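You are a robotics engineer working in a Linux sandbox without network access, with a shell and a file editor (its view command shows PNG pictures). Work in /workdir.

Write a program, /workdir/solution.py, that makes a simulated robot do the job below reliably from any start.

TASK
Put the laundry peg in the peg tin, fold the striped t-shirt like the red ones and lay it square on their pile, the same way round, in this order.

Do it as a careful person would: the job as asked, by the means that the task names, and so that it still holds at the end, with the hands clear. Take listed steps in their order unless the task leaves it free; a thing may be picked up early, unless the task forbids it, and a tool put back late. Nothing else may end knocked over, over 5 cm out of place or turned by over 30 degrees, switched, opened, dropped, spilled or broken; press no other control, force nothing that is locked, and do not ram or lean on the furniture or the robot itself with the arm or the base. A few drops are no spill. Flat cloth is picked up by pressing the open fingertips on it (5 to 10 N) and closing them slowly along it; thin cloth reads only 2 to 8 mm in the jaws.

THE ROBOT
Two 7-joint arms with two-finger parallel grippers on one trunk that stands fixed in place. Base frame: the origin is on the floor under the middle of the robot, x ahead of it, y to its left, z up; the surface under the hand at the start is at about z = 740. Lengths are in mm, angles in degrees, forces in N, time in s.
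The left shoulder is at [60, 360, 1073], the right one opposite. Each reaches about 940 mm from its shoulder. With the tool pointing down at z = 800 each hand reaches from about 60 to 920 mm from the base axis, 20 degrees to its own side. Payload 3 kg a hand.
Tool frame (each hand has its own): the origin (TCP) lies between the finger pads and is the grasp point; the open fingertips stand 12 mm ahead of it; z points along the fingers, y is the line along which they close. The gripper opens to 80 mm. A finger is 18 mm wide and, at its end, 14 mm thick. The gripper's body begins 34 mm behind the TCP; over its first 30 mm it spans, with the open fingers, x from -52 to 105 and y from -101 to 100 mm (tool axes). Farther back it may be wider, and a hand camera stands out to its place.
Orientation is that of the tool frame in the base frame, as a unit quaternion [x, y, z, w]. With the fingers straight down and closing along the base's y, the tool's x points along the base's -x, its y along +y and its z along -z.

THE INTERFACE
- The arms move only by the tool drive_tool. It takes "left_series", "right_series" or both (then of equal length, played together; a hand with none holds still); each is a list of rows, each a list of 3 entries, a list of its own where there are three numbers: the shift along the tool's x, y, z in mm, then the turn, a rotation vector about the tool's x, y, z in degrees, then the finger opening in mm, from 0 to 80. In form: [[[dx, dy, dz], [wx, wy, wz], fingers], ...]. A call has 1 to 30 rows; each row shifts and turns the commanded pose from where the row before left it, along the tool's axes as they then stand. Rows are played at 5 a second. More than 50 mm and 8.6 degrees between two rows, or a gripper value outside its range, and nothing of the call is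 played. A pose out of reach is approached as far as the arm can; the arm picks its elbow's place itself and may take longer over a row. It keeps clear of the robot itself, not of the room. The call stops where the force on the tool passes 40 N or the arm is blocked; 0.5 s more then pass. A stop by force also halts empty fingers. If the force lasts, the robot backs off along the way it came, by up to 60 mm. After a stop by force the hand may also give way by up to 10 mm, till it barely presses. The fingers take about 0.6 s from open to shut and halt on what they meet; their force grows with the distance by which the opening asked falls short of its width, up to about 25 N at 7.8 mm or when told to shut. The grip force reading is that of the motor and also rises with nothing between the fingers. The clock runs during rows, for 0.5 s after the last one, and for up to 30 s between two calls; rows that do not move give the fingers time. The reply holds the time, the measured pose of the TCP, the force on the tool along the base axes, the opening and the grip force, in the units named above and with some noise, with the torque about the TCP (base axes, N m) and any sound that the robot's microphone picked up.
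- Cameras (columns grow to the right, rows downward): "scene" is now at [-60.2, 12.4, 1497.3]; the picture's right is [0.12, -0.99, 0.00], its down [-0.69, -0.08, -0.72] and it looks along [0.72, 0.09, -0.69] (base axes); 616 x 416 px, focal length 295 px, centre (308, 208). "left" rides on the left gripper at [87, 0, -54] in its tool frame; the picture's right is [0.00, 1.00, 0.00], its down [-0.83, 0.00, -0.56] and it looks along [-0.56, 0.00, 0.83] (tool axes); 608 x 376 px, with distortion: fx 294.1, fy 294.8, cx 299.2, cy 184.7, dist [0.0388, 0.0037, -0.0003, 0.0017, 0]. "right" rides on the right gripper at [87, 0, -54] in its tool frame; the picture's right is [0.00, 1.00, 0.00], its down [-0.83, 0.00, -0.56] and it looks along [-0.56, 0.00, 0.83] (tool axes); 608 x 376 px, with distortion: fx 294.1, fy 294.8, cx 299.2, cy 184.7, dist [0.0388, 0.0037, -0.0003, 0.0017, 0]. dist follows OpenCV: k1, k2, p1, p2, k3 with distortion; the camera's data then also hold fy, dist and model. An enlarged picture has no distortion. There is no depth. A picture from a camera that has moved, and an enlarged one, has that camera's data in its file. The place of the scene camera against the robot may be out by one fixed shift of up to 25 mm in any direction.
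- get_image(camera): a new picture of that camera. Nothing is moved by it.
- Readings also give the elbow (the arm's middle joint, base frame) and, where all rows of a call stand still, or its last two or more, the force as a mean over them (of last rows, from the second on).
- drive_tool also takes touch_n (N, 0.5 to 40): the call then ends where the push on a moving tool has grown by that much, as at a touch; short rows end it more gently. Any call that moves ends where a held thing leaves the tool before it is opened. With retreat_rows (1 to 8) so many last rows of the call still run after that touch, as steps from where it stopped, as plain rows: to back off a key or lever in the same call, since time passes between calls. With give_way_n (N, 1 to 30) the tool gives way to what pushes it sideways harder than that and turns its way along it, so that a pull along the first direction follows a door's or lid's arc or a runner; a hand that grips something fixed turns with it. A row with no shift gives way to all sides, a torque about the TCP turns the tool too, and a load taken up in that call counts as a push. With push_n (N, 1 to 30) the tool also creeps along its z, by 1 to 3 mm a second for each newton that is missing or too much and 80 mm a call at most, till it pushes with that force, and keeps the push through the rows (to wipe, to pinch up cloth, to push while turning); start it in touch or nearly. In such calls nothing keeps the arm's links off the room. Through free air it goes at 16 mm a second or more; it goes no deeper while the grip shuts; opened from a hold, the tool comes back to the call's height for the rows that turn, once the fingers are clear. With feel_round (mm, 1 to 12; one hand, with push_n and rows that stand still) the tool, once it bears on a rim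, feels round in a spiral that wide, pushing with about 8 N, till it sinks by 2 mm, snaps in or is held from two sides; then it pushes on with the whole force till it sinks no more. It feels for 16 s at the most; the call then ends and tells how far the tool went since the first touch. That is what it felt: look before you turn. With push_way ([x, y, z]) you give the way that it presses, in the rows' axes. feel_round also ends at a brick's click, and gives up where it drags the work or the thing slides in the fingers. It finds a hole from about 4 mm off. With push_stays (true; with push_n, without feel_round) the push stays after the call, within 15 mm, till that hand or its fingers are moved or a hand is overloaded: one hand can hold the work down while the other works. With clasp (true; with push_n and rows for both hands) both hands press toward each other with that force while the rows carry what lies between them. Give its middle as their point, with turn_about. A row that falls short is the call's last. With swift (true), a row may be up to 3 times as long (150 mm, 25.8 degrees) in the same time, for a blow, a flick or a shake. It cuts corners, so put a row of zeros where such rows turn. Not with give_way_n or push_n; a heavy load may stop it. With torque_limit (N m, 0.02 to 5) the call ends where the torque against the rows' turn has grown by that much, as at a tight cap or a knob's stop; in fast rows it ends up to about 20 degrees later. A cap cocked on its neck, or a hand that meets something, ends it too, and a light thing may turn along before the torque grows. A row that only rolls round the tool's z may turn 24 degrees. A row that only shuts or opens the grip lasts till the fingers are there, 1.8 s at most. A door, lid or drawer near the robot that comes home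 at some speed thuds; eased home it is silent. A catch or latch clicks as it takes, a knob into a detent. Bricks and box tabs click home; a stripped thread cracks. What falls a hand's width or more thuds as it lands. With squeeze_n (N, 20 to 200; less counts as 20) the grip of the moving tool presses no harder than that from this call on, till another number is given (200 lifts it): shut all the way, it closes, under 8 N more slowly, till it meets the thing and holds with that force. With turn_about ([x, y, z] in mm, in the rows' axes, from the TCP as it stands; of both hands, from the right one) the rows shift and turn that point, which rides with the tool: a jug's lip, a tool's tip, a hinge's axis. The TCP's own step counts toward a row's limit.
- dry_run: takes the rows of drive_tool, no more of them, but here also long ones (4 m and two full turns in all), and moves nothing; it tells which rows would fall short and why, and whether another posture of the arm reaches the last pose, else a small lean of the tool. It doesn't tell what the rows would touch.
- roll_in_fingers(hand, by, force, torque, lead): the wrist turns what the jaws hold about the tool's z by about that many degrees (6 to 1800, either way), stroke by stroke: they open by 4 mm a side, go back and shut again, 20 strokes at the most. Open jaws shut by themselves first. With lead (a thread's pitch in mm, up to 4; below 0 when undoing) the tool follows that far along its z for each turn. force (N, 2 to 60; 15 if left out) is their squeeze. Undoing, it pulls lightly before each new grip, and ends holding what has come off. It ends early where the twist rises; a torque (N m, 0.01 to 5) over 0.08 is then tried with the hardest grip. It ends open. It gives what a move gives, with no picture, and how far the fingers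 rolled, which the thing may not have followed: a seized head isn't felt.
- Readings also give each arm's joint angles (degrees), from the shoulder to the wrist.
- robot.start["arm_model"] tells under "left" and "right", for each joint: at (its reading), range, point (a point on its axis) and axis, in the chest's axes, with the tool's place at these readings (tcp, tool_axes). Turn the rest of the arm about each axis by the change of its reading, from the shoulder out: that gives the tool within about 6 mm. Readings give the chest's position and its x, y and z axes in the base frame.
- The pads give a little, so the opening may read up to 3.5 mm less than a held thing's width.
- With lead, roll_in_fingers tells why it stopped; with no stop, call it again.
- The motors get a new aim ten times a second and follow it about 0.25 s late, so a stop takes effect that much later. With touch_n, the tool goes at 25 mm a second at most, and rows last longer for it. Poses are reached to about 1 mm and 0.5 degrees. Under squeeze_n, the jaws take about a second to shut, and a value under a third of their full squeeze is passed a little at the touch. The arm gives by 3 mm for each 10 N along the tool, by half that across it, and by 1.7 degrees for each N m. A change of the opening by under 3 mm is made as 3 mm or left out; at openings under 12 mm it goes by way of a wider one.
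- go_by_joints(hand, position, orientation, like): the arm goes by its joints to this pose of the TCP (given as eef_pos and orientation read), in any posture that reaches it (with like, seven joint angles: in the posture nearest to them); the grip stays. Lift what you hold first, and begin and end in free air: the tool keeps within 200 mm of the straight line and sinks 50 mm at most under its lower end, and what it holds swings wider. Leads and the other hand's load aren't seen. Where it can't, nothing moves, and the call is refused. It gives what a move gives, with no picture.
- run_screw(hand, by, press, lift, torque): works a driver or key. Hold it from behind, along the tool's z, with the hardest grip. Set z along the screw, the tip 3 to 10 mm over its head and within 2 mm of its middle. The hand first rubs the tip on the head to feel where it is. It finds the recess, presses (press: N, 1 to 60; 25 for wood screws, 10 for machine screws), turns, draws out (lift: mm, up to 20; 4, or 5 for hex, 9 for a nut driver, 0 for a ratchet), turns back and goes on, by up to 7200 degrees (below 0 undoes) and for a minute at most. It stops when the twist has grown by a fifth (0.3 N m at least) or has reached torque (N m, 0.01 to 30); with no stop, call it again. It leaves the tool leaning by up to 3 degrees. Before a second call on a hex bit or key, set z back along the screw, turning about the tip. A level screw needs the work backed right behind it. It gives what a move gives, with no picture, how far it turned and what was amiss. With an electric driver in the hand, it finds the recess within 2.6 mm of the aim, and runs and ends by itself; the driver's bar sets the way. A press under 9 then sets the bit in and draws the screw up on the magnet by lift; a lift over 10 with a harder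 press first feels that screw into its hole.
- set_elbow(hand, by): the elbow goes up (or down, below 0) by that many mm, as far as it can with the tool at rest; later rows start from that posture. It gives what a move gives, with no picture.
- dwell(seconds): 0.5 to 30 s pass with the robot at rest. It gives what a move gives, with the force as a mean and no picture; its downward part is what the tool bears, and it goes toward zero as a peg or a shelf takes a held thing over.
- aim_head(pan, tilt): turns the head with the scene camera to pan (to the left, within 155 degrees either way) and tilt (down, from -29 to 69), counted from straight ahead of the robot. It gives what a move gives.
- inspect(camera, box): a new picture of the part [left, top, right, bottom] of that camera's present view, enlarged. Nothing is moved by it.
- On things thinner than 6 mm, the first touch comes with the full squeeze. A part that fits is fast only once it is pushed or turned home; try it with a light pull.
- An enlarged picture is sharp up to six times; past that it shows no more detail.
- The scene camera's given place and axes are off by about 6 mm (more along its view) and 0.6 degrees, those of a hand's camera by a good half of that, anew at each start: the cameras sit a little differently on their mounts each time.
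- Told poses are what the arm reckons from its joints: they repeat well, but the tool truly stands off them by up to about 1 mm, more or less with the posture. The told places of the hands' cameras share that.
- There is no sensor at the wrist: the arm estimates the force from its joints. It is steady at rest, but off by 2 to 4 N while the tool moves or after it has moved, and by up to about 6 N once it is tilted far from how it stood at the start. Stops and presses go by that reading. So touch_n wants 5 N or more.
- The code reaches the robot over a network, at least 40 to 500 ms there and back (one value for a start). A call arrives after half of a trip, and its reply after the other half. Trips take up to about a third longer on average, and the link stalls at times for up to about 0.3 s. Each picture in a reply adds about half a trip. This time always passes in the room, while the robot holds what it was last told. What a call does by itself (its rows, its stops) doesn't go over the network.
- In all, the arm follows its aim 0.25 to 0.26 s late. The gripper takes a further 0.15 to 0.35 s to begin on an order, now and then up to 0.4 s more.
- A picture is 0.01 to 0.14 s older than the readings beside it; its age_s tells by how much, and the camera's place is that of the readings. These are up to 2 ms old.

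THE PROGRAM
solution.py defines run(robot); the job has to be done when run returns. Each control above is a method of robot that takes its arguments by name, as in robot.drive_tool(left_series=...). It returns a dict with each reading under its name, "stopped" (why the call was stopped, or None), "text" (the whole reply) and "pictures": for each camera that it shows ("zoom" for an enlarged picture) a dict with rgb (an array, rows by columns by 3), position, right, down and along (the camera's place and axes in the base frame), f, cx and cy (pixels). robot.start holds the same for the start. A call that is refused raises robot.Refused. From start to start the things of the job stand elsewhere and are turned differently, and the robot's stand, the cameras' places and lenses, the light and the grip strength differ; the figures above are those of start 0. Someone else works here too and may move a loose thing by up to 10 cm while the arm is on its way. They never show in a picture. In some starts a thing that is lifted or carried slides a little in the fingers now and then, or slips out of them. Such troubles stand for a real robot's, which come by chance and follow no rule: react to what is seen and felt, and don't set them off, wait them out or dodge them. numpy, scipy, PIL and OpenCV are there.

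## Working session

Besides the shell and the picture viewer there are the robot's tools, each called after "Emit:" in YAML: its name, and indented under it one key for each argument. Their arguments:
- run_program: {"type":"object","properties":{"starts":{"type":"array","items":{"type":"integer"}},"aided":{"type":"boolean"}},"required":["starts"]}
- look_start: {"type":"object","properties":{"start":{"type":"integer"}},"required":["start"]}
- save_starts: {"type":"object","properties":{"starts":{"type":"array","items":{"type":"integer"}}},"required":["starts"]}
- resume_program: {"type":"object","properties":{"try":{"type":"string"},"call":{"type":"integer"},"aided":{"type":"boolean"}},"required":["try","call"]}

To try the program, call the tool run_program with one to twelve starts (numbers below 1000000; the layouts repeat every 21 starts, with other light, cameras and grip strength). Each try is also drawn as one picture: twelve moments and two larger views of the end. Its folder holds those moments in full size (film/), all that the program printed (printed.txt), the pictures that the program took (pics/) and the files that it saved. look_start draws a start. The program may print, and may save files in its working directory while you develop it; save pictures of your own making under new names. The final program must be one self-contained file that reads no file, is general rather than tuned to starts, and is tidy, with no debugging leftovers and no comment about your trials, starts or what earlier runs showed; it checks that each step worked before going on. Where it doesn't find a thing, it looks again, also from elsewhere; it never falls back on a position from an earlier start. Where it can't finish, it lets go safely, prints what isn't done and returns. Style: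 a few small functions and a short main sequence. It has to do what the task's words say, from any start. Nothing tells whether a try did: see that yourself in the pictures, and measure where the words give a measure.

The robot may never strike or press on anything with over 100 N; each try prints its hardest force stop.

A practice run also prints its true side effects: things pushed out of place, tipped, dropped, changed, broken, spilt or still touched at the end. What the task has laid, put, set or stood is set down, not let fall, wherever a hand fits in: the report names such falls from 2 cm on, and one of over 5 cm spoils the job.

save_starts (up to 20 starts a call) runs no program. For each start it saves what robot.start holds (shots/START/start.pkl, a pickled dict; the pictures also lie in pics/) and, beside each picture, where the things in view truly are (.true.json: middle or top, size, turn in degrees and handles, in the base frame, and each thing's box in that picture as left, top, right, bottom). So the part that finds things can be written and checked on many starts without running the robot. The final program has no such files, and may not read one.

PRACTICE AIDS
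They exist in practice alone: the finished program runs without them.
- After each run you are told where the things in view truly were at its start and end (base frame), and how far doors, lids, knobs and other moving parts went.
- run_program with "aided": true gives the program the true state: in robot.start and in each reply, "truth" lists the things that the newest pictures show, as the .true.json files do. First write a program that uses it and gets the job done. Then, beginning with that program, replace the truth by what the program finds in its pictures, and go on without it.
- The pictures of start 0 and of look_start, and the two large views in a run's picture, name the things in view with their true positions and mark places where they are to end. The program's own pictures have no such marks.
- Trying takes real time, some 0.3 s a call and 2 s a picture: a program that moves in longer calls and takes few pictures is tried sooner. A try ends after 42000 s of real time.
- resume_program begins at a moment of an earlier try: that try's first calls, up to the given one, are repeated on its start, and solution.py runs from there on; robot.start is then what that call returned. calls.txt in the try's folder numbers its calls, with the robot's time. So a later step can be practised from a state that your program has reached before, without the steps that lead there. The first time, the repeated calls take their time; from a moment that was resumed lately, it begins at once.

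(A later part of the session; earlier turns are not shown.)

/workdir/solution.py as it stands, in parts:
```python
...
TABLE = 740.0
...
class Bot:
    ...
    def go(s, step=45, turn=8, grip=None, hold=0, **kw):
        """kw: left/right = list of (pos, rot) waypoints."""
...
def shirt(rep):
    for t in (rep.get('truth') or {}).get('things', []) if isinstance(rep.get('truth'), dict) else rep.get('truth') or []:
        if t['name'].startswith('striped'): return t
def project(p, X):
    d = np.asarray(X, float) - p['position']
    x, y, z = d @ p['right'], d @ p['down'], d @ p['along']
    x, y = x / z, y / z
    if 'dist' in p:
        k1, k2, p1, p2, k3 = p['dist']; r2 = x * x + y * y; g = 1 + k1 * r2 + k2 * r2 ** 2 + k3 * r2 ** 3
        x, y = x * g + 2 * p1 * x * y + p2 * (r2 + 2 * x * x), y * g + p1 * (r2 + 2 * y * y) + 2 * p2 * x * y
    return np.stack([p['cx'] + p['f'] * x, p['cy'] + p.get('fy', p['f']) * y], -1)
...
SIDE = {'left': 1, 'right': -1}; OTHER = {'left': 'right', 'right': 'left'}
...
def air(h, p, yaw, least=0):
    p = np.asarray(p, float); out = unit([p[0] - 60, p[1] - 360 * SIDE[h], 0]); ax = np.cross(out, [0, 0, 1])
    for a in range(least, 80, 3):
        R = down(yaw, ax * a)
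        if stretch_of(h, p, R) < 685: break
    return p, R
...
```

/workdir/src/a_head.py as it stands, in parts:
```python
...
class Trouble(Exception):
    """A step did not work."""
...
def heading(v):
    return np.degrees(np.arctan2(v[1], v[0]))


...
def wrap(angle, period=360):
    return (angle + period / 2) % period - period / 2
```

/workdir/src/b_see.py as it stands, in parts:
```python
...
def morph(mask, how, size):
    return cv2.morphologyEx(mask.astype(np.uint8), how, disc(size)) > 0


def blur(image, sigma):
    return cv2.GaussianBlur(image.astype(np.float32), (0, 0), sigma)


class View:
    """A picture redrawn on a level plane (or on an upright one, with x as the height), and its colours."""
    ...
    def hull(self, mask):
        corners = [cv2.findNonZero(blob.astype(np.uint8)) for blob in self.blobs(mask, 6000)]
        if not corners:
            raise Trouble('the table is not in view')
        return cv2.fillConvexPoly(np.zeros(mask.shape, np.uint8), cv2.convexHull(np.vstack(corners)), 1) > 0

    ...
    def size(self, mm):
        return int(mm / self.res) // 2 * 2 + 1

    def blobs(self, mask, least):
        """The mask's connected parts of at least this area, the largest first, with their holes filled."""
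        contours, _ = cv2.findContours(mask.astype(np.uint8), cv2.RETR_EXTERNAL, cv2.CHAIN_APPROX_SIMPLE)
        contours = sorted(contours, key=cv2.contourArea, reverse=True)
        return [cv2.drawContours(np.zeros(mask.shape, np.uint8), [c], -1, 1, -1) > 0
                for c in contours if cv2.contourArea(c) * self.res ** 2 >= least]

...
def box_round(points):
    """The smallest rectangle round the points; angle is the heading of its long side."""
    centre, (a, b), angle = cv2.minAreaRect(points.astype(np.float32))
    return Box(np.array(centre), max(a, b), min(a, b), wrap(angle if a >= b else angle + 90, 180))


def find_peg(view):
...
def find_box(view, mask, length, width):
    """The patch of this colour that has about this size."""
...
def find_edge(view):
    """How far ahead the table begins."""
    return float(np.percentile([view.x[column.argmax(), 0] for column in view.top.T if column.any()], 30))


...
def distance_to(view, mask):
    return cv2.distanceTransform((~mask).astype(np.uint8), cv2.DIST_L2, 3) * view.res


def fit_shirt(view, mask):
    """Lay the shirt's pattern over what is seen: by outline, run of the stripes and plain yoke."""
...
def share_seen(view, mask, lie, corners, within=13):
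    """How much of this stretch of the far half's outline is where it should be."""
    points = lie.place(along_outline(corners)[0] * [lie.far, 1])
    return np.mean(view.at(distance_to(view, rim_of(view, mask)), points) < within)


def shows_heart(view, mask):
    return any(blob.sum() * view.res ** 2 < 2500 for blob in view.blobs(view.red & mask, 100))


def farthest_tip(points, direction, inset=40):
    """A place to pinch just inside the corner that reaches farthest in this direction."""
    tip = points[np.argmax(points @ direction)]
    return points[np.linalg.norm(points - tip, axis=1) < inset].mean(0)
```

View /workdir/pics/a.png

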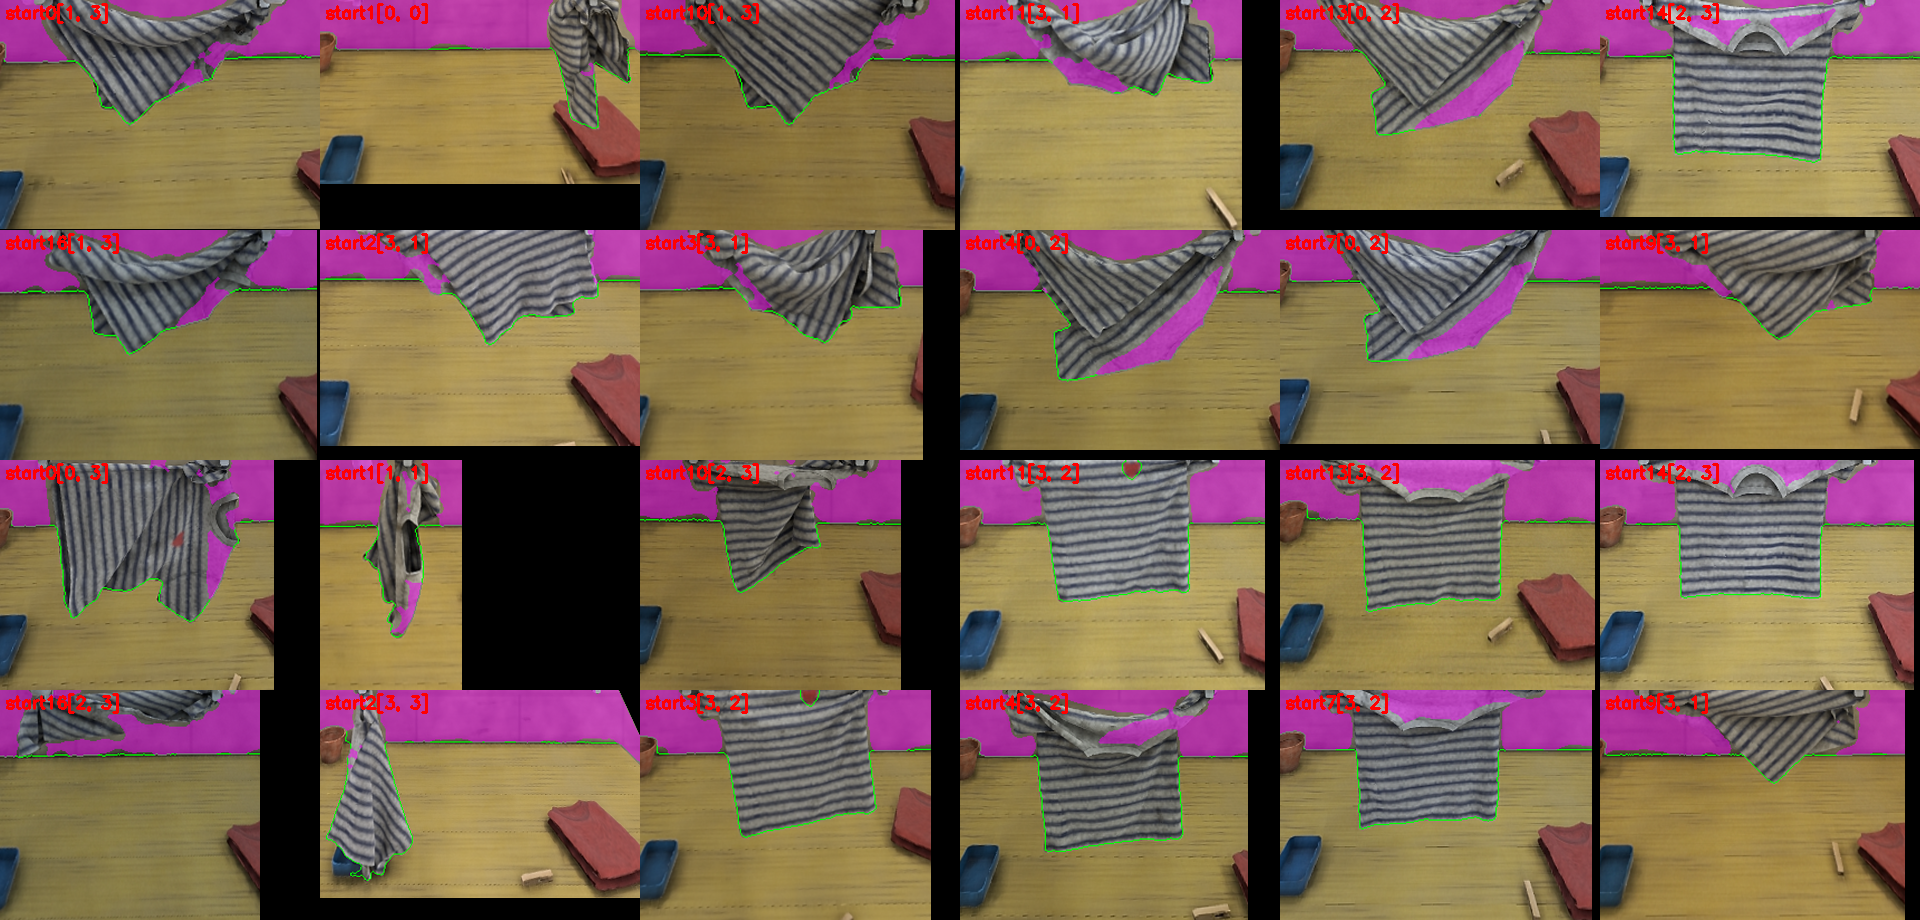

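```bash
cd /workdir && cat > src/c_move.py <<'EOF'
# ---------------------------------------------------------------- moving

Aim = namedtuple('Aim', 'place turn opening', defaults=[None])


def shoulder(hand):
    return np.array([60.0, 360.0 * SIDE[hand], 1073.0])


def outward(hand, place):
    return heading(np.asarray(place)[:2] - shoulder(hand)[:2])


def upright(yaw, lean=0.0, toward=0.0):
    """Fingers down and closing across the heading yaw, then leant with their tips toward another heading."""
    tilt = Rotation.from_rotvec(lean * np.append(way(toward - 90), 0), degrees=True)
    return tilt * Rotation.from_euler('z', yaw, degrees=True) * Rotation.from_quat([0, 1, 0, 0])


def stretch(hand, aim):
    """How far the wrist is from the shoulder; the arm is straight at about 715."""
    fingers = aim.turn.apply([0, 0, 1])
    d = aim.place - 207 * fingers - shoulder(hand)
    return np.hypot(d @ fingers, np.linalg.norm(d - (d @ fingers) * fingers) - 88)


def first_in_reach(hand, aims, limit):
    aims = list(aims)
    return next((a for a in aims if stretch(hand, a) < limit), None) or min(aims, key=lambda a: stretch(hand, a))


def in_air(hand, place, yaw, opening=None, most=75):
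    """The hand at this place, leaning outward no more than the reach asks for."""
    place = np.array(place, float)
    return first_in_reach(hand, (Aim(place, upright(yaw, lean, outward(hand, place)), opening)
                                 for lean in range(0, most + 1, 3)), 690)


def on_table(hand, spot, yaw):
    """The hand with both fingertips level on the table: it turns off the yaw asked if it has to lean."""
    place, out = np.append(spot, TABLE + TIPS), outward(hand, spot)
    offs = [np.clip(wrap(yaw - out), -limit, limit) for limit in range(180, -1, -10)]
    return first_in_reach(hand, (Aim(place, upright(out + off, lean, out)) for off in offs for lean in range(0, 21, 2)
                                 if lean * abs(np.sin(np.radians(off))) <= 4), 704)


def reaches(hand, spot, yaw=0.0):
    return stretch(hand, on_table(hand, spot, yaw)) < 712


def raised(aim, by, opening=None):
    return Aim(aim.place + [0, 0, by], aim.turn, opening)


def looking_at(hand, spot, height, yaw=0.0):
    """The hand with its camera this high over the table and looking down at the spot."""
    def aim(lean):
        turn = upright(yaw, -lean, yaw)
        ray = turn.apply([-0.42, 0, 0.91])
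        return Aim(np.append(spot, TABLE) + ray * height / ray[2] - turn.apply(CAMERA), turn, 80)
    return first_in_reach(hand, map(aim, range(18, -31, -3)), 690)


class Arms:
    def __init__(self, robot):
        self.robot, self.readings = robot, dict(robot.start)
        self.opening = {hand: 80.0 for hand in SIDE}

    def call(self, control, **arguments):
        reply = getattr(self.robot, control)(**arguments)
        self.readings.update(reply)
        return reply

    def now(self, hand):
        return Aim(np.array(self.readings[hand + '_eef_pos']), Rotation.from_quat(self.readings[hand + '_orientation']))

    def width(self, hand):
        return self.readings[hand + '_width']

    def holds(self, hand):
        return self.opening[hand] == 0 and self.width(hand) > 0.3

    def move(self, paths, step=47.0, rest=0, **options):
        """Take the hands together through their aims. Returns whether a touch that was asked for ended it."""
        paths = {hand: [path] if isinstance(path, Aim) else path for hand, path in paths.items()}
        at, rows = {hand: self.now(hand) for hand in paths}, {hand: [] for hand in paths}
        swing = 17.0 if step > 50 else 8.4
        for leg in range(max(map(len, paths.values()))):
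            to = {hand: path[min(leg, len(path) - 1)] for hand, path in paths.items()}
            shift = {hand: to[hand].place - at[hand].place for hand in paths}
            turn = {hand: (at[hand].turn.inv() * to[hand].turn).as_rotvec(degrees=True) for hand in paths}
            count = int(max(max(np.linalg.norm(shift[h]) / step, np.linalg.norm(turn[h]) / swing) for h in paths)) + 1
            for hand in paths:
                if to[hand].opening is not None:
                    self.opening[hand] = float(to[hand].opening)
                for row in range(count):
                    axes = at[hand].turn * Rotation.from_rotvec(turn[hand] * row / count, degrees=True)
                    rows[hand].append([axes.inv().apply(shift[hand] / count).tolist(),
                                       (turn[hand] / count).tolist(), self.opening[hand]])
            at = to
        for hand in paths:
            rows[hand] += [[[0, 0, 0], [0, 0, 0], self.opening[hand]]] * rest
        if step > 50:
            options['swift'] = True
        for first in range(0, len(rows[next(iter(rows))]), 30):
            stopped = self.call('drive_tool', **{h + '_series': r[first:first + 30] for h, r in rows.items()},
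                                **options)['stopped']
            if stopped and 'touch_n' in options and 'asked' in stopped:
                return True
            if stopped:
                raise Trouble(stopped)
        return False

    def travel(self, paths):
        """A brisk move through free air."""
        self.move(paths, step=95.0, rest=1)

    def carry(self, paths, **options):
        """A move that checks that every hand that was shut still holds something afterwards."""
        touched = self.move(paths, **options)
        if any(self.opening[hand] == 0 and not self.holds(hand) for hand in paths):
            raise Trouble('it slipped out of the fingers')
        return touched

    def pinch(self, aims, opening, height=12):
        """Press the open fingertips on cloth that is about this high at most, and shut them along it."""
        self.travel({hand: raised(aim, height + 60, opening) for hand, aim in aims.items()})
        self.move({hand: raised(aim, height) for hand, aim in aims.items()}, step=35)
        self.move({hand: self.now(hand) for hand in aims}, rest=2 + int(height / 5), push_n=7)
        pressed = {hand: raised(self.now(hand), -1.5 - height / 15) for hand in aims}
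        self.carry({hand: [aim, raised(aim, 0, 0)] for hand, aim in pressed.items()}, rest=1)

    def picture(self, camera):
        return self.call('get_image', camera=camera)['pictures'][camera]

    def scene(self, corners):
        """The scene camera's enlarged picture of the room between these points."""
        camera = self.readings['pictures'].get('scene') or self.picture('scene')
        col, row = project(camera, corners)
        rows, cols = camera['rgb'].shape[:2]
        box = np.clip([col.min(), row.min(), col.max(), row.max()], 0, [cols, rows] * 2)
        return self.call('inspect', camera='scene', box=box.astype(int).tolist())['pictures']['zoom']


EOF
cat > src/d_job.py <<'EOF'
# ---------------------------------------------------------------- the table

class Table:
    """Where things are: the near edge, the tin, the pile and the free stretch between them."""

    def __init__(self, arms):
        park(arms)
        view = survey(arms)
        self.tin, self.pile = find_box(view, view.blue, 125, 85), find_box(view, view.red, 229, 189)
        if self.tin is None or self.pile is None:
            raise Trouble('the tin or the pile is not in view')
        self.edge = find_edge(view) + 35
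        self.middle = self.free_middle()
        self.edge = find_edge(look_down(arms, self))

    def free_middle(self):
        lean = np.radians(self.pile.angle)
        low = self.pile.centre[1] + 115 * abs(np.sin(lean)) + 95 * abs(np.cos(lean)) + 240
        high = self.tin.centre[1] - 45 - 240
        return float(np.clip(0, low, high)) if low < high else (low + high) / 2

    @property
    def near_hand(self):
        return 'left' if self.middle > 0 else 'right'


def park(arms):
    arms.travel({hand: in_air(hand, [380, 520 * SIDE[hand], 1100], 0, 80) for hand in SIDE})


def aside(table, hand, opening=80):
    return in_air(hand, [470, np.clip(table.middle + 450 * SIDE[hand], -520, 520), 1020], -45 * SIDE[hand], opening)


def survey(arms):
    picture = arms.scene([[x, y, TABLE] for x in (470, 1050) for y in (-760, 620)])
    return View(picture, (440, -800), (1080, 620), TABLE + 15, 2.5)


def look_at(arms, hand, spot, height, level, yaw=0.0, half=(220, 240), others=None):
    arms.travel({hand: looking_at(hand, spot, height, yaw), **(others or {})})
    return View(arms.picture(hand), np.subtract(spot, half), np.add(spot, half), level, 2.0 if height > 260 else 1.5)


def look_down(arms, table):
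    """The whole free stretch from above."""
    hand = table.near_hand
    return look_at(arms, hand, (table.edge + 170, table.middle + 20 * SIDE[hand]), 530, TABLE + 5, half=(270, 400),
                   others={OTHER[hand]: aside(table, OTHER[hand])})


def rise(arms, hands, by=110):
    """Let go and take the hands straight up."""
    arms.move({hand: [raised(arms.now(hand), 0, min(80, arms.width(hand) + 28)), raised(arms.now(hand), by)]
               for hand in hands})


def let_go(arms, table):
    """Bring whatever is still held down on the free stretch, and open."""
    held = [hand for hand in SIDE if arms.holds(hand)]
    free = [hand for hand in SIDE if hand not in held]
    if free:
        rise(arms, free, 60)
        arms.travel({hand: aside(table, hand) for hand in free})
    if held:
        apart = 110 * (len(held) - 1)
        spots = {hand: [table.edge + 140, table.middle + apart * SIDE[hand]] for hand in held}
        heights = (max(900, arms.now(held[0]).place[2]), TABLE + 60)
        arms.move({hand: [in_air(hand, spots[hand] + [z], -60 * SIDE[hand]) for z in heights] for hand in held})
        rise(arms, held)


# ---------------------------------------------------------------- the peg

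def along(hand, box):
    """The yaw at which the fingers close across the box's length."""
    out = outward(hand, box.centre)
    return out + wrap(box.angle - out, 180)


def seek_peg(arms, table):
    park(arms)
    peg = find_peg(survey(arms)) or find_peg(look_down(arms, table))
    return peg


def pick_peg(arms, table, hand, peg):
    for height in (290, 170):
        view = look_at(arms, hand, peg.centre, height, TABLE + 12, along(hand, peg),
                       others={OTHER[hand]: aside(table, OTHER[hand])})
        peg = find_peg(view)
        if peg is None:
            raise Trouble('the peg is not where it was')
    grasp = in_air(hand, np.append(peg.centre, TABLE + TIPS + 4), along(hand, peg), most=18)
    arms.move({hand: raised(grasp, 28, 46)})
    arms.move({hand: grasp}, touch_n=8)
    arms.carry({hand: [raised(arms.now(hand), 0, 0), raised(grasp, 30)]})


def set_peg_down(arms, hand, spot, floor, yaw):
    aim = in_air(hand, np.append(spot, floor + TIPS + 4), yaw, most=9)
    arms.carry({hand: raised(aim, 40)})
    arms.carry({hand: aim}, touch_n=6)
    arms.move({hand: [raised(arms.now(hand), 0, arms.width(hand) + 14), raised(aim, 100)]})


def peg_in_tin(arms, table):
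    view = look_at(arms, 'left', table.tin.centre, 220, TABLE + 14, along('left', table.tin))
    tin = find_box(view, view.blue, 125, 85)
    if tin is None:
        return False
    table.tin = tin
    inside = morph(view.hull(view.blue | (np.hypot(view.x - tin.centre[0], view.y - tin.centre[1]) < 45)),
                   cv2.MORPH_ERODE, view.size(12))
    return morph(inside & ~view.blue, cv2.MORPH_OPEN, view.size(6)).sum() * view.res ** 2 > 450


def bring_peg_to_tin(arms, table):
    hand = 'left'
    arms.carry({hand: raised(arms.now(hand), 90)})
    for height in (130, 60):
        yaw = along(hand, table.tin)
        arms.carry({hand: in_air(hand, np.append(table.tin.centre - 0.4 * height * way(yaw), TABLE + 50 + height), yaw)},
                   rest=1)
        view = View(arms.picture(hand), table.tin.centre - 220, table.tin.centre + 220, TABLE + 33, 1.5)
        table.tin = find_box(view, view.blue, 125, 85) or table.tin
    set_peg_down(arms, hand, table.tin.centre, TABLE + 4, along(hand, table.tin))


def put_peg_in_tin(arms, table):
    for _ in range(7):
        try:
            peg = seek_peg(arms, table)
            if peg is None:
                if peg_in_tin(arms, table):
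                    return
                move_shirt_off(arms, table)
            elif np.linalg.norm(peg.centre - shoulder('left')[:2]) < 775:
                pick_peg(arms, table, 'left', peg)
                bring_peg_to_tin(arms, table)
                if peg_in_tin(arms, table):
                    return
            else:
                pick_peg(arms, table, 'right', peg)
                spot = np.array([table.edge + 48, min(table.middle - 60, -40)])
                arms.carry({'right': [raised(arms.now('right'), 60), in_air('right', np.append(spot, 850), -60)]})
                set_peg_down(arms, 'right', spot, TABLE, -60)
        except Trouble as trouble:
            print('peg:', trouble)
            let_go(arms, table)
    raise Trouble('the peg is not in the tin')


def move_shirt_off(arms, table):
    """Draw the shirt aside, to see what lies under it."""
    hand, spot = pinch_heap(arms, table)
    away = [table.edge + 110, spot[1] + (150 if spot[1] < table.middle + 60 else -200)]
    arms.carry({hand: [in_air(hand, place, 0) for place in (np.append(spot, 900), away + [900], away + [800])]})
    rise(arms, [hand])


# ---------------------------------------------------------------- opening the shirt

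def facing(hand):
    """The yaw at which two hands hold a sheet between them, their cameras outward."""
    return -90.0 * SIDE[hand]


def pinch_heap(arms, table, view=None):
    hand = table.near_hand
    view = view or look_down(arms, table)
    mask = view.shirt()
    beyond = np.maximum(0, np.hypot(view.x - shoulder(hand)[0], view.y - shoulder(hand)[1]) - 775)
    spot = view.points(mask)[np.argmax((distance_to(view, ~mask) - 2 * beyond)[mask])]
    arms.pinch({hand: on_table(hand, spot, -45 * SIDE[hand])}, 60, height=40)
    return hand, spot


def trail(arms, table, hand):
    """Let the shirt hang from the hand, draw it out on the table, and find the corner that trails."""
    other, side, x = OTHER[hand], SIDE[hand], table.edge + 135
    places = [arms.now(hand).place + [0, 0, 130], [x, table.middle - 60 * side, 1300]]
    arms.carry({hand: [in_air(hand, place, facing(hand)) for place in places], other: aside(table, other)}, step=70)
    places = [[x, table.middle - 150 * side, 1270], [x, table.middle + 270 * side, 885]]
    arms.carry({hand: [in_air(hand, place, facing(hand)) for place in places]})
    view = look_at(arms, other, (x, table.middle - 50 * side), 340, TABLE + 5, facing(other), half=(200, 290))
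    tip = farthest_tip(view.points(view.shirt()), [0, -side])
    return tip, np.linalg.norm(tip - arms.now(hand).place[:2]) + 85


def hold_two_corners(arms, table, view):
    hand, _ = pinch_heap(arms, table, view)
    other = OTHER[hand]
    for turn in range(4):
        tip, length = trail(arms, table, hand)
        if turn > 0 and length > 420:
            return arms.pinch({other: on_table(other, tip, facing(other))}, 44)
        arms.move({hand: raised(arms.now(hand), -70), other: aside(table, other)})
        rise(arms, [hand], 50)
        arms.pinch({hand: on_table(hand, tip, facing(hand) / 2)}, 44)
    raise Trouble('the shirt does not hang free')


def sheet(table, x, z, span):
    return {hand: in_air(hand, [x, table.middle + SIDE[hand] * span / 2, z], facing(hand)) for hand in SIDE}


def span_of(arms):
    return np.linalg.norm(arms.now('left').place - arms.now('right').place)


def hang_taut(arms, table):
    """Lift the shirt with both hands and draw it taut. Returns the scene camera's view of it and its stripes."""
    x, z, span = table.edge + 150, 1200, max(span_of(arms) - 10, 290)
    arms.carry({hand: [raised(arms.now(hand), 70), aim] for hand, aim in sheet(table, x, z, span).items()})
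    arms.carry(sheet(table, x, z, 545), step=10, touch_n=5)
    span = span_of(arms) - 22
    arms.carry(sheet(table, x, z, span), rest=1)
    low, high = (TABLE, table.middle - span / 2 - 60), (z - 20, table.middle + span / 2 + 60)
    picture = arms.scene([[x, y, height] for height in (low[0], high[0] + 60) for y in (low[1], high[1])])
    view = View(picture, low, high, x, 2.5, upright=True)
    stripes = view.stripes(view.shirt())
    striped = view.blobs(np.abs(stripes) > 0.6, 3000)
    if not striped:
        raise Trouble('the shirt is not in view')
    return view.points(striped[0]), stripes[striped[0]].mean().real


def take_trailing_corner(arms, table, keeper, depth):
    """Lay the shirt's lowest part on the table, and move the other hand to the corner that trails."""
    hand, span = OTHER[keeper], span_of(arms)
    x = min(table.edge + depth + 15, 880)
    start, end = sheet(table, x - depth - 25, TABLE + depth + 25, span), sheet(table, x, 835, span)
    arms.carry({h: [start[h], end[h]] for h in SIDE})
    rise(arms, [hand], 60)
    view = look_at(arms, hand, (table.edge + 110, table.middle), 360, TABLE + 5, facing(hand), half=(190, 300))
    mask = view.shirt(view.x < x - 60)
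    striped = morph(np.abs(view.stripes(mask)) > 0.6, cv2.MORPH_OPEN, view.size(14))
    tip = farthest_tip(view.points(striped), [-1, 0.3 * SIDE[keeper]])
    tip[0] = max(tip[0], table.edge + 28)
    arms.pinch({hand: on_table(hand, tip, heading(arms.now(keeper).place[:2] - tip))}, 44)


def spread_out(arms, table, view):
    """From a heap to a sheet that lies across the table, held last by a hem corner and the sleeve on its side."""
    hold_two_corners(arms, table, view)
    sleeve = table.near_hand
    for _ in range(4):
        points, level = hang_taut(arms, table)
        if level < -0.3:
            span = span_of(arms)
            grips = {sleeve: (215, 215 + span / 2), OTHER[sleeve]: (130, 215 - span / 2)}
            lay_toward(arms, Lie((table.edge + 75, table.middle - 220 * SIDE[sleeve]), 90 * SIDE[sleeve]), grips)
            return rise(arms, SIDE)
        lowest = points[points[:, 0] < points[:, 0].min() + 50]
        sleeve = table.near_hand if level > 0.65 else 'right' if lowest[:, 1].mean() > table.middle else 'left'
        take_trailing_corner(arms, table, sleeve, arms.now(sleeve).place[2] - points[:, 0].min())
    raise Trouble('the shirt does not open')


# ---------------------------------------------------------------- folding

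HEM_GRIP, SLEEVE_GRIP = (138.0, 22.0), (182.0, 330.0)      # where the inner fingertips take hold
JAW = 34.0                                                 # the opening for taking an edge
FOLD = 90.0                                                # u of the side folds


def side_grips(lie):
    sleeve = 'left' if lie.axes[1, 1] > 0 else 'right'
    return {sleeve: SLEEVE_GRIP, OTHER[sleeve]: HEM_GRIP}


def pinch_far_side(arms, lie):
    grips = side_grips(lie)
    arms.pinch({hand: on_table(hand, lie.place([lie.far * (u + JAW / 2), v]), wrap(lie.angle, 180) % 180 - 90 + facing(hand))
                for hand, (u, v) in grips.items()}, JAW)
    return grips


def lay_toward(arms, lie, grips):
    """Hang the shirt far out and lay it down toward the robot, so that it comes to lie as given."""
    ends = {hand: lie.place([-lie.far * (u - 5), v]) for hand, (u, v) in grips.items()}
    x = min(60 + np.sqrt(895 ** 2 - (end[1] - shoulder(hand)[1]) ** 2) for hand, end in ends.items())
    x = min(x, lie.origin[0] + 330)
    paths = {}
    for hand, (u, _) in grips.items():
        top = [x, ends[hand][1], TABLE + TIPS + 262 + u]
        start = arms.now(hand).place
        places = [[start[0] - 10, start[1], start[2] + 70]] if start[2] < 900 else []
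        places += [top, top, (np.array(top) + np.append(ends[hand], 772)) / 2, np.append(ends[hand], 772)]
        paths[hand] = [in_air(hand, place, facing(hand)) for place in places]
    arms.carry(paths)


def fold_side(arms, lie, grips, sign, lines):
    """Carry the held side over its fold line, which lies at these u by the hem and by the collar, and let go."""
    paths, inward = {}, heading(-sign * lie.axes[0])
    for hand, (u, v) in grips.items():
        line = np.interp(v, [0, 440], lines)
        radius, yaw = u - line, wrap(lie.angle, 180) % 180 - 90 + facing(hand)
        path = [in_air(hand, np.append(lie.place([sign * (line + out * radius), v]), TABLE + TIPS + 12 + up * radius), yaw)
                for out, up in ((0.6, 0.6), (0, 0.8), (-0.6, 0.6))]
        end = np.append(lie.place([sign * (line - radius + 8), v]), TABLE + TIPS + 16)
        turn = upright(yaw, -12, inward)
        path += [Aim(end, turn), Aim(end, turn, 22), Aim(end + np.append(22 * way(inward), 4), turn),
                 Aim(end + np.append(30 * way(inward), 100), turn)]
        paths[hand] = path
    arms.move(paths, step=35)


def turn_over(arms, table, lie, fold):
    """Take the far side and lay the shirt down on its other face; then fold the side that is held."""
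    grips = pinch_far_side(arms, lie)
    side = np.sign(lie.axes[1, 1])
    goal = Lie((table.edge + (FOLD + 14 if fold else 75), table.middle - 220 * side), 90 * side)
    lay_toward(arms, goal, grips)
    if fold:
        fold_side(arms, goal, grips, -goal.far, (FOLD, FOLD))
    else:
        rise(arms, SIDE)


def far_side_open(view, mask, lie):
    parts = [(90, 0), (160, 0), (160, 80)], [(203, 250), (247, 328), (200, 360)]
    return abs(wrap(lie.angle - 90, 180)) < 40 and all(share_seen(view, mask, lie, part, 20) > 0.5 for part in parts)


def near_fold(view, mask, lie):
    """How far the folded near edge is from the centre line, by the hem and by the collar."""
    u, v = (lie.own(view.points(mask)) * [-lie.far, 1]).T
    rows = np.arange(20, 400, 20)
    edge = [u[np.abs(v - row) < 10].max(initial=0) for row in rows]
    line = np.polyfit(rows, edge, 1)
    return np.polyval(line, [0, 440]), np.abs(np.polyval(line, rows) - edge).max()


def fold_sides(arms, table):
    folded = False
    for _ in range(9):
        view = look_down(arms, table)
        mask = view.shirt()
        lie = fit_shirt(view, mask)
        if not far_side_open(view, mask, lie):
            spread_out(arms, table, view)
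            folded = False
            continue
        near, crooked = near_fold(view, mask, lie)
        if folded and crooked < 25 and np.abs(near - FOLD).max() < 35:
            return fold_side(arms, lie, pinch_far_side(arms, lie), lie.far, 2 * FOLD - near)
        folded = shows_heart(view, mask)
        turn_over(arms, table, lie, folded)
    raise Trouble('the shirt does not lie flat')


def strip_of(view, mask):
    """How the shirt lies with its sides folded, and its length."""
    box = box_round(view.points(mask))
    plain = view.points(morph(mask & (np.abs(view.stripes(mask)) < 0.5), cv2.MORPH_OPEN, view.size(12)))
    if not len(plain):
        raise Trouble('the collar is not in view')
    angle = box.angle + 180 * ((plain.mean(0) - box.centre) @ way(box.angle) < 0)
    return Lie(box.centre - box.length / 2 * way(angle), angle), box


def fold_in_half(arms, table):
    view = look_down(arms, table)
    lie, box = strip_of(view, view.shirt())
    if box.length < 380 or box.width > 235:
        raise Trouble('the sides are not folded neatly')
    start, end = lie.place([0, 6]), lie.place([0, box.length - 42])
    hand = min(SIDE, key=lambda h: max(np.linalg.norm(p - shoulder(h)[:2]) for p in (start, end)))
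    yaw = wrap(lie.angle + 90, 180)
    arms.pinch({hand: on_table(hand, start, yaw), }, JAW + 6, height=16)
    places = [np.append(start + share * (end - start), TABLE + TIPS + z) for share, z in HALF_PATH]
    arms.carry({hand: [in_air(hand, place, yaw, most=24) for place in places]}, step=35)
    over = np.append(lie.axes[1], 0)
    at = arms.now(hand)
    arms.move({hand: [raised(at, 0, 24), Aim(at.place + 25 * over + [0, 0, 4], at.turn),
                      Aim(at.place + 30 * over + [0, 0, 110], at.turn)]})
    return lie.angle


HALF_PATH = (0.08, 55), (0.3, 110), (0.6, 115), (0.88, 65), (1, 26)


# ---------------------------------------------------------------- stacking

def look_at_pile(arms, table, level):
    return look_at(arms, 'right', table.pile.centre, 400, level, half=(250, 270), others={'left': aside(table, 'left')})


def find_pile(arms, table):
    """The pile's top, with the heading of its collar end as the angle."""
    view = look_at_pile(arms, table, TABLE + 36)
    box = find_box(view, view.red, 229, 189)
    if box is None:
        raise Trouble('the pile is not in view')
    u, v = Lie(box.centre, box.angle).own(np.stack([view.x, view.y], -1)).transpose(2, 0, 1)
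    rough = np.abs(view.light - blur(view.light, 6))
    ends = [rough[view.red & (np.abs(u) < 45) & (sign * v > 45) & (sign * v < 92)].mean() for sign in (1, -1)]
    return box._replace(angle=wrap(box.angle + 180 * (ends[1] > ends[0])))


def packet_of(view, mask, angle):
    """The middle of the folded shirt's crease, its collar's heading, its length and its width."""
    box = box_round(view.points(mask))
    angle += wrap(box.angle - angle, 90)
    own = Lie(box.centre, angle).own(view.points(mask))
    width, length = np.ptp(own, axis=0)
    return Box(box.centre, length, width, angle)


def lay_on_pile(arms, table, angle):
    hand = 'right'
    view = look_down(arms, table)
    packet = packet_of(view, view.shirt(), angle)
    if not (190 < packet.length < 275 and packet.width < 235):
        raise Trouble('the shirt is not folded neatly')
    pile = table.pile = find_pile(arms, table)
    yaw = wrap(packet.angle + 90, 180)
    crease = packet.centre - (packet.length / 2 - 6) * way(packet.angle)
    arms.pinch({hand: on_table(hand, crease, yaw)}, 56, height=28)
    top, toward = TABLE + 42 + TIPS, way(pile.angle)
    new_yaw = yaw + wrap(pile.angle - packet.angle - 180)
    lift = [np.append(crease + 25 * way(packet.angle), TABLE + 110),
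            np.append(crease + 110 * way(packet.angle), top + packet.length + 25)]
    end = pile.centre - (packet.length / 2 - 14) * toward
    lay = [np.append(pile.centre + 125 * toward, top + packet.length + 20),
           np.append(pile.centre + 110 * toward, top + packet.length - 15),
           np.append(end + 70 * toward, top + 110), np.append(end, top + 14)]
    arms.carry({hand: [in_air(hand, place, yaw) for place in lift] + [in_air(hand, place, new_yaw) for place in lay]},
               step=35)
    rise(arms, [hand])
    view = look_at_pile(arms, table, TABLE + 56)
    laid = packet_of(view, view.shirt(), pile.angle)
    print('pile', pile, 'laid', laid)


def fold_and_stack(arms, table):
    for _ in range(ATTEMPTS):
        try:
            fold_sides(arms, table)
            return lay_on_pile(arms, table, fold_in_half(arms, table))
        except Trouble as trouble:
            print('shirt:', trouble)
            let_go(arms, table)
    raise Trouble('the shirt is not folded on the pile')


ATTEMPTS = 4


def run(robot):
    arms = Arms(robot)
    try:
        table = Table(arms)
        put_peg_in_tin(arms, table)
        table.middle = table.free_middle()
        fold_and_stack(arms, table)
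    except Trouble as trouble:
        print('Not done:', trouble)
    park(arms)
EOF
cat > dev/wrap.py <<'EOF'


# ================= development logging =================
import os, time, pickle, functools, traceback
_LOG = open('log.txt', 'w'); _T0 = time.time(); _S = {'n': 0, 'calls': 0, 't': 0.0, 'truth': None, 'depth': 0}
START = int(os.getcwd().split('start')[-1].split('_')[0]) if 'start' in os.getcwd() else 0
class TimeUp(BaseException): pass
def _f(x):
    if isinstance(x, (Arms, Table, View)): return '.'
    if isinstance(x, Lie): return f'Lie({_f(x.origin)},{x.angle:.1f})'
    if isinstance(x, Aim): return f'Aim({_f(x.place)})'
    if isinstance(x, np.ndarray): return str(np.round(x.astype(float), 1).tolist()) if x.size < 9 else '[..]'
    if isinstance(x, (float, np.floating)): return f'{x:.2f}'
    if isinstance(x, (tuple, list)): return '(' + ','.join(map(_f, x)) + ')'
    if isinstance(x, dict): return '{' + ','.join(f'{k[0]}:{_f(v)}' for k, v in x.items()) + '}'
    return str(x)
def log(*a): print('  ' * _S['depth'] + ' '.join(map(_f, a)), file=_LOG, flush=True)
_call = Arms.call
def _logged_call(self, control, **kw):
    if _S['t'] > globals().get('LIMIT', 1e9): raise TimeUp()
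    r = _call(self, control, **kw); _S['calls'] += 1; _S['t'] = r['time_s']
    if control in ('get_image', 'inspect'):
        _S['truth'] = r.get('truth'); _S['pic'] = next(iter(r['pictures'].values()))
        for t in r.get('truth') or []:
            if t['name'].startswith('striped'): log('  truth', t['centre'], t.get('own_corners'), 'neck', t.get('neck'), 'open', t.get('lies_open'), 'top', t.get('top_z'))
    else:
        hs = [h for h in SIDE if h + '_series' in kw]
        log(f"#{_S['calls']} t{r['time_s']} r{time.time() - _T0:.0f}", *[k for k in kw if 'series' not in k], *[f"{h[0].upper()}{np.round(r[h + '_eef_pos']).astype(int).tolist()} F{np.round(r[h + '_contact_force']).astype(int).tolist()} w{r[h + '_width']} g{r[h + '_grasp_force']:.0f}" for h in hs], r['stopped'] or '')
    return r
Arms.call = _logged_call
_vinit = View.__init__
def _logged_view(self, picture, *a, **k):
    _S['n'] += 1; self.n = _S['n']; name = f"v{_S['n']:02d}_{_S.get('where', '')}"; self.name = name
    pickle.dump((picture, a, k, _S['truth']), open(name + '.pkl', 'wb')); log('  view', name)
    _vinit(self, picture, *a, **k)
    cv2.imwrite(name + '.png', self.rgb[::-1, ::-1, ::-1])
View.__init__ = _logged_view
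def _traced(name, where=True):
    fn = globals()[name]
    @functools.wraps(fn)
    def g(*a, **k):
        old = _S.get('where', '')
        if where: log('>', name, *a); _S['where'] = name; _S['depth'] += 1
        try: r = fn(*a, **k)
        except Trouble as e: log('! ', name, e); raise
        finally:
            if where: _S['depth'] -= 1; _S['where'] = old
        if r is not None: log('<', name, r)
        return r
    globals()[name] = g
for _n in TRACE_STEPS.split():
    if _n in globals(): _traced(_n)
for _n in TRACE_VALUES.split():
    if _n in globals(): _traced(_n, False)
_run = run
def run(robot):
    try: (globals().get('dev_run') or _run)(robot)
    except TimeUp: log('TIME UP'); print('TIME UP')
    except Exception: log(traceback.format_exc()); print(traceback.format_exc()[-600:])
    print('sim time', _S['t'])
EOF
cat > dev/names.py <<'EOF'
TRACE_STEPS = '''put_peg_in_tin seek_peg pick_peg set_peg_down peg_in_tin bring_peg_to_tin move_shirt_off pinch_heap trail hold_two_corners hang_taut take_trailing_corner spread_out pinch_far_side lay_toward fold_side turn_over fold_sides fold_in_half find_pile lay_on_pile let_go'''
TRACE_VALUES = '''find_peg find_box find_edge fit_shirt share_seen shows_heart near_fold strip_of packet_of'''
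EOF
cat > dev/build.sh <<'EOF'
#!/bin/bash
# usage: build.sh [final | extra.py]
cd /workdir
if [ "$1" = final ]; then cat src/[a-z]_*.py > solution.py; else cat src/[a-z]_*.py dev/names.py $1 dev/wrap.py > solution.py; fi
python3 -m py_compile solution.py
EOF
chmod +x dev/build.sh; echo 'LIMIT = 330' > dev/x.py; dev/build.sh dev/x.py; cat runs/006_start0/calls.txt | head -8
```

```text
1 3.1 s drive_tool
2 4.2 s drive_tool
3 5.5 s drive_tool
4 7.2 s drive_tool
5 11.0 s drive_tool
6 15.2 s drive_tool
7 15.4 s inspect
8 20.4 s drive_tool
```

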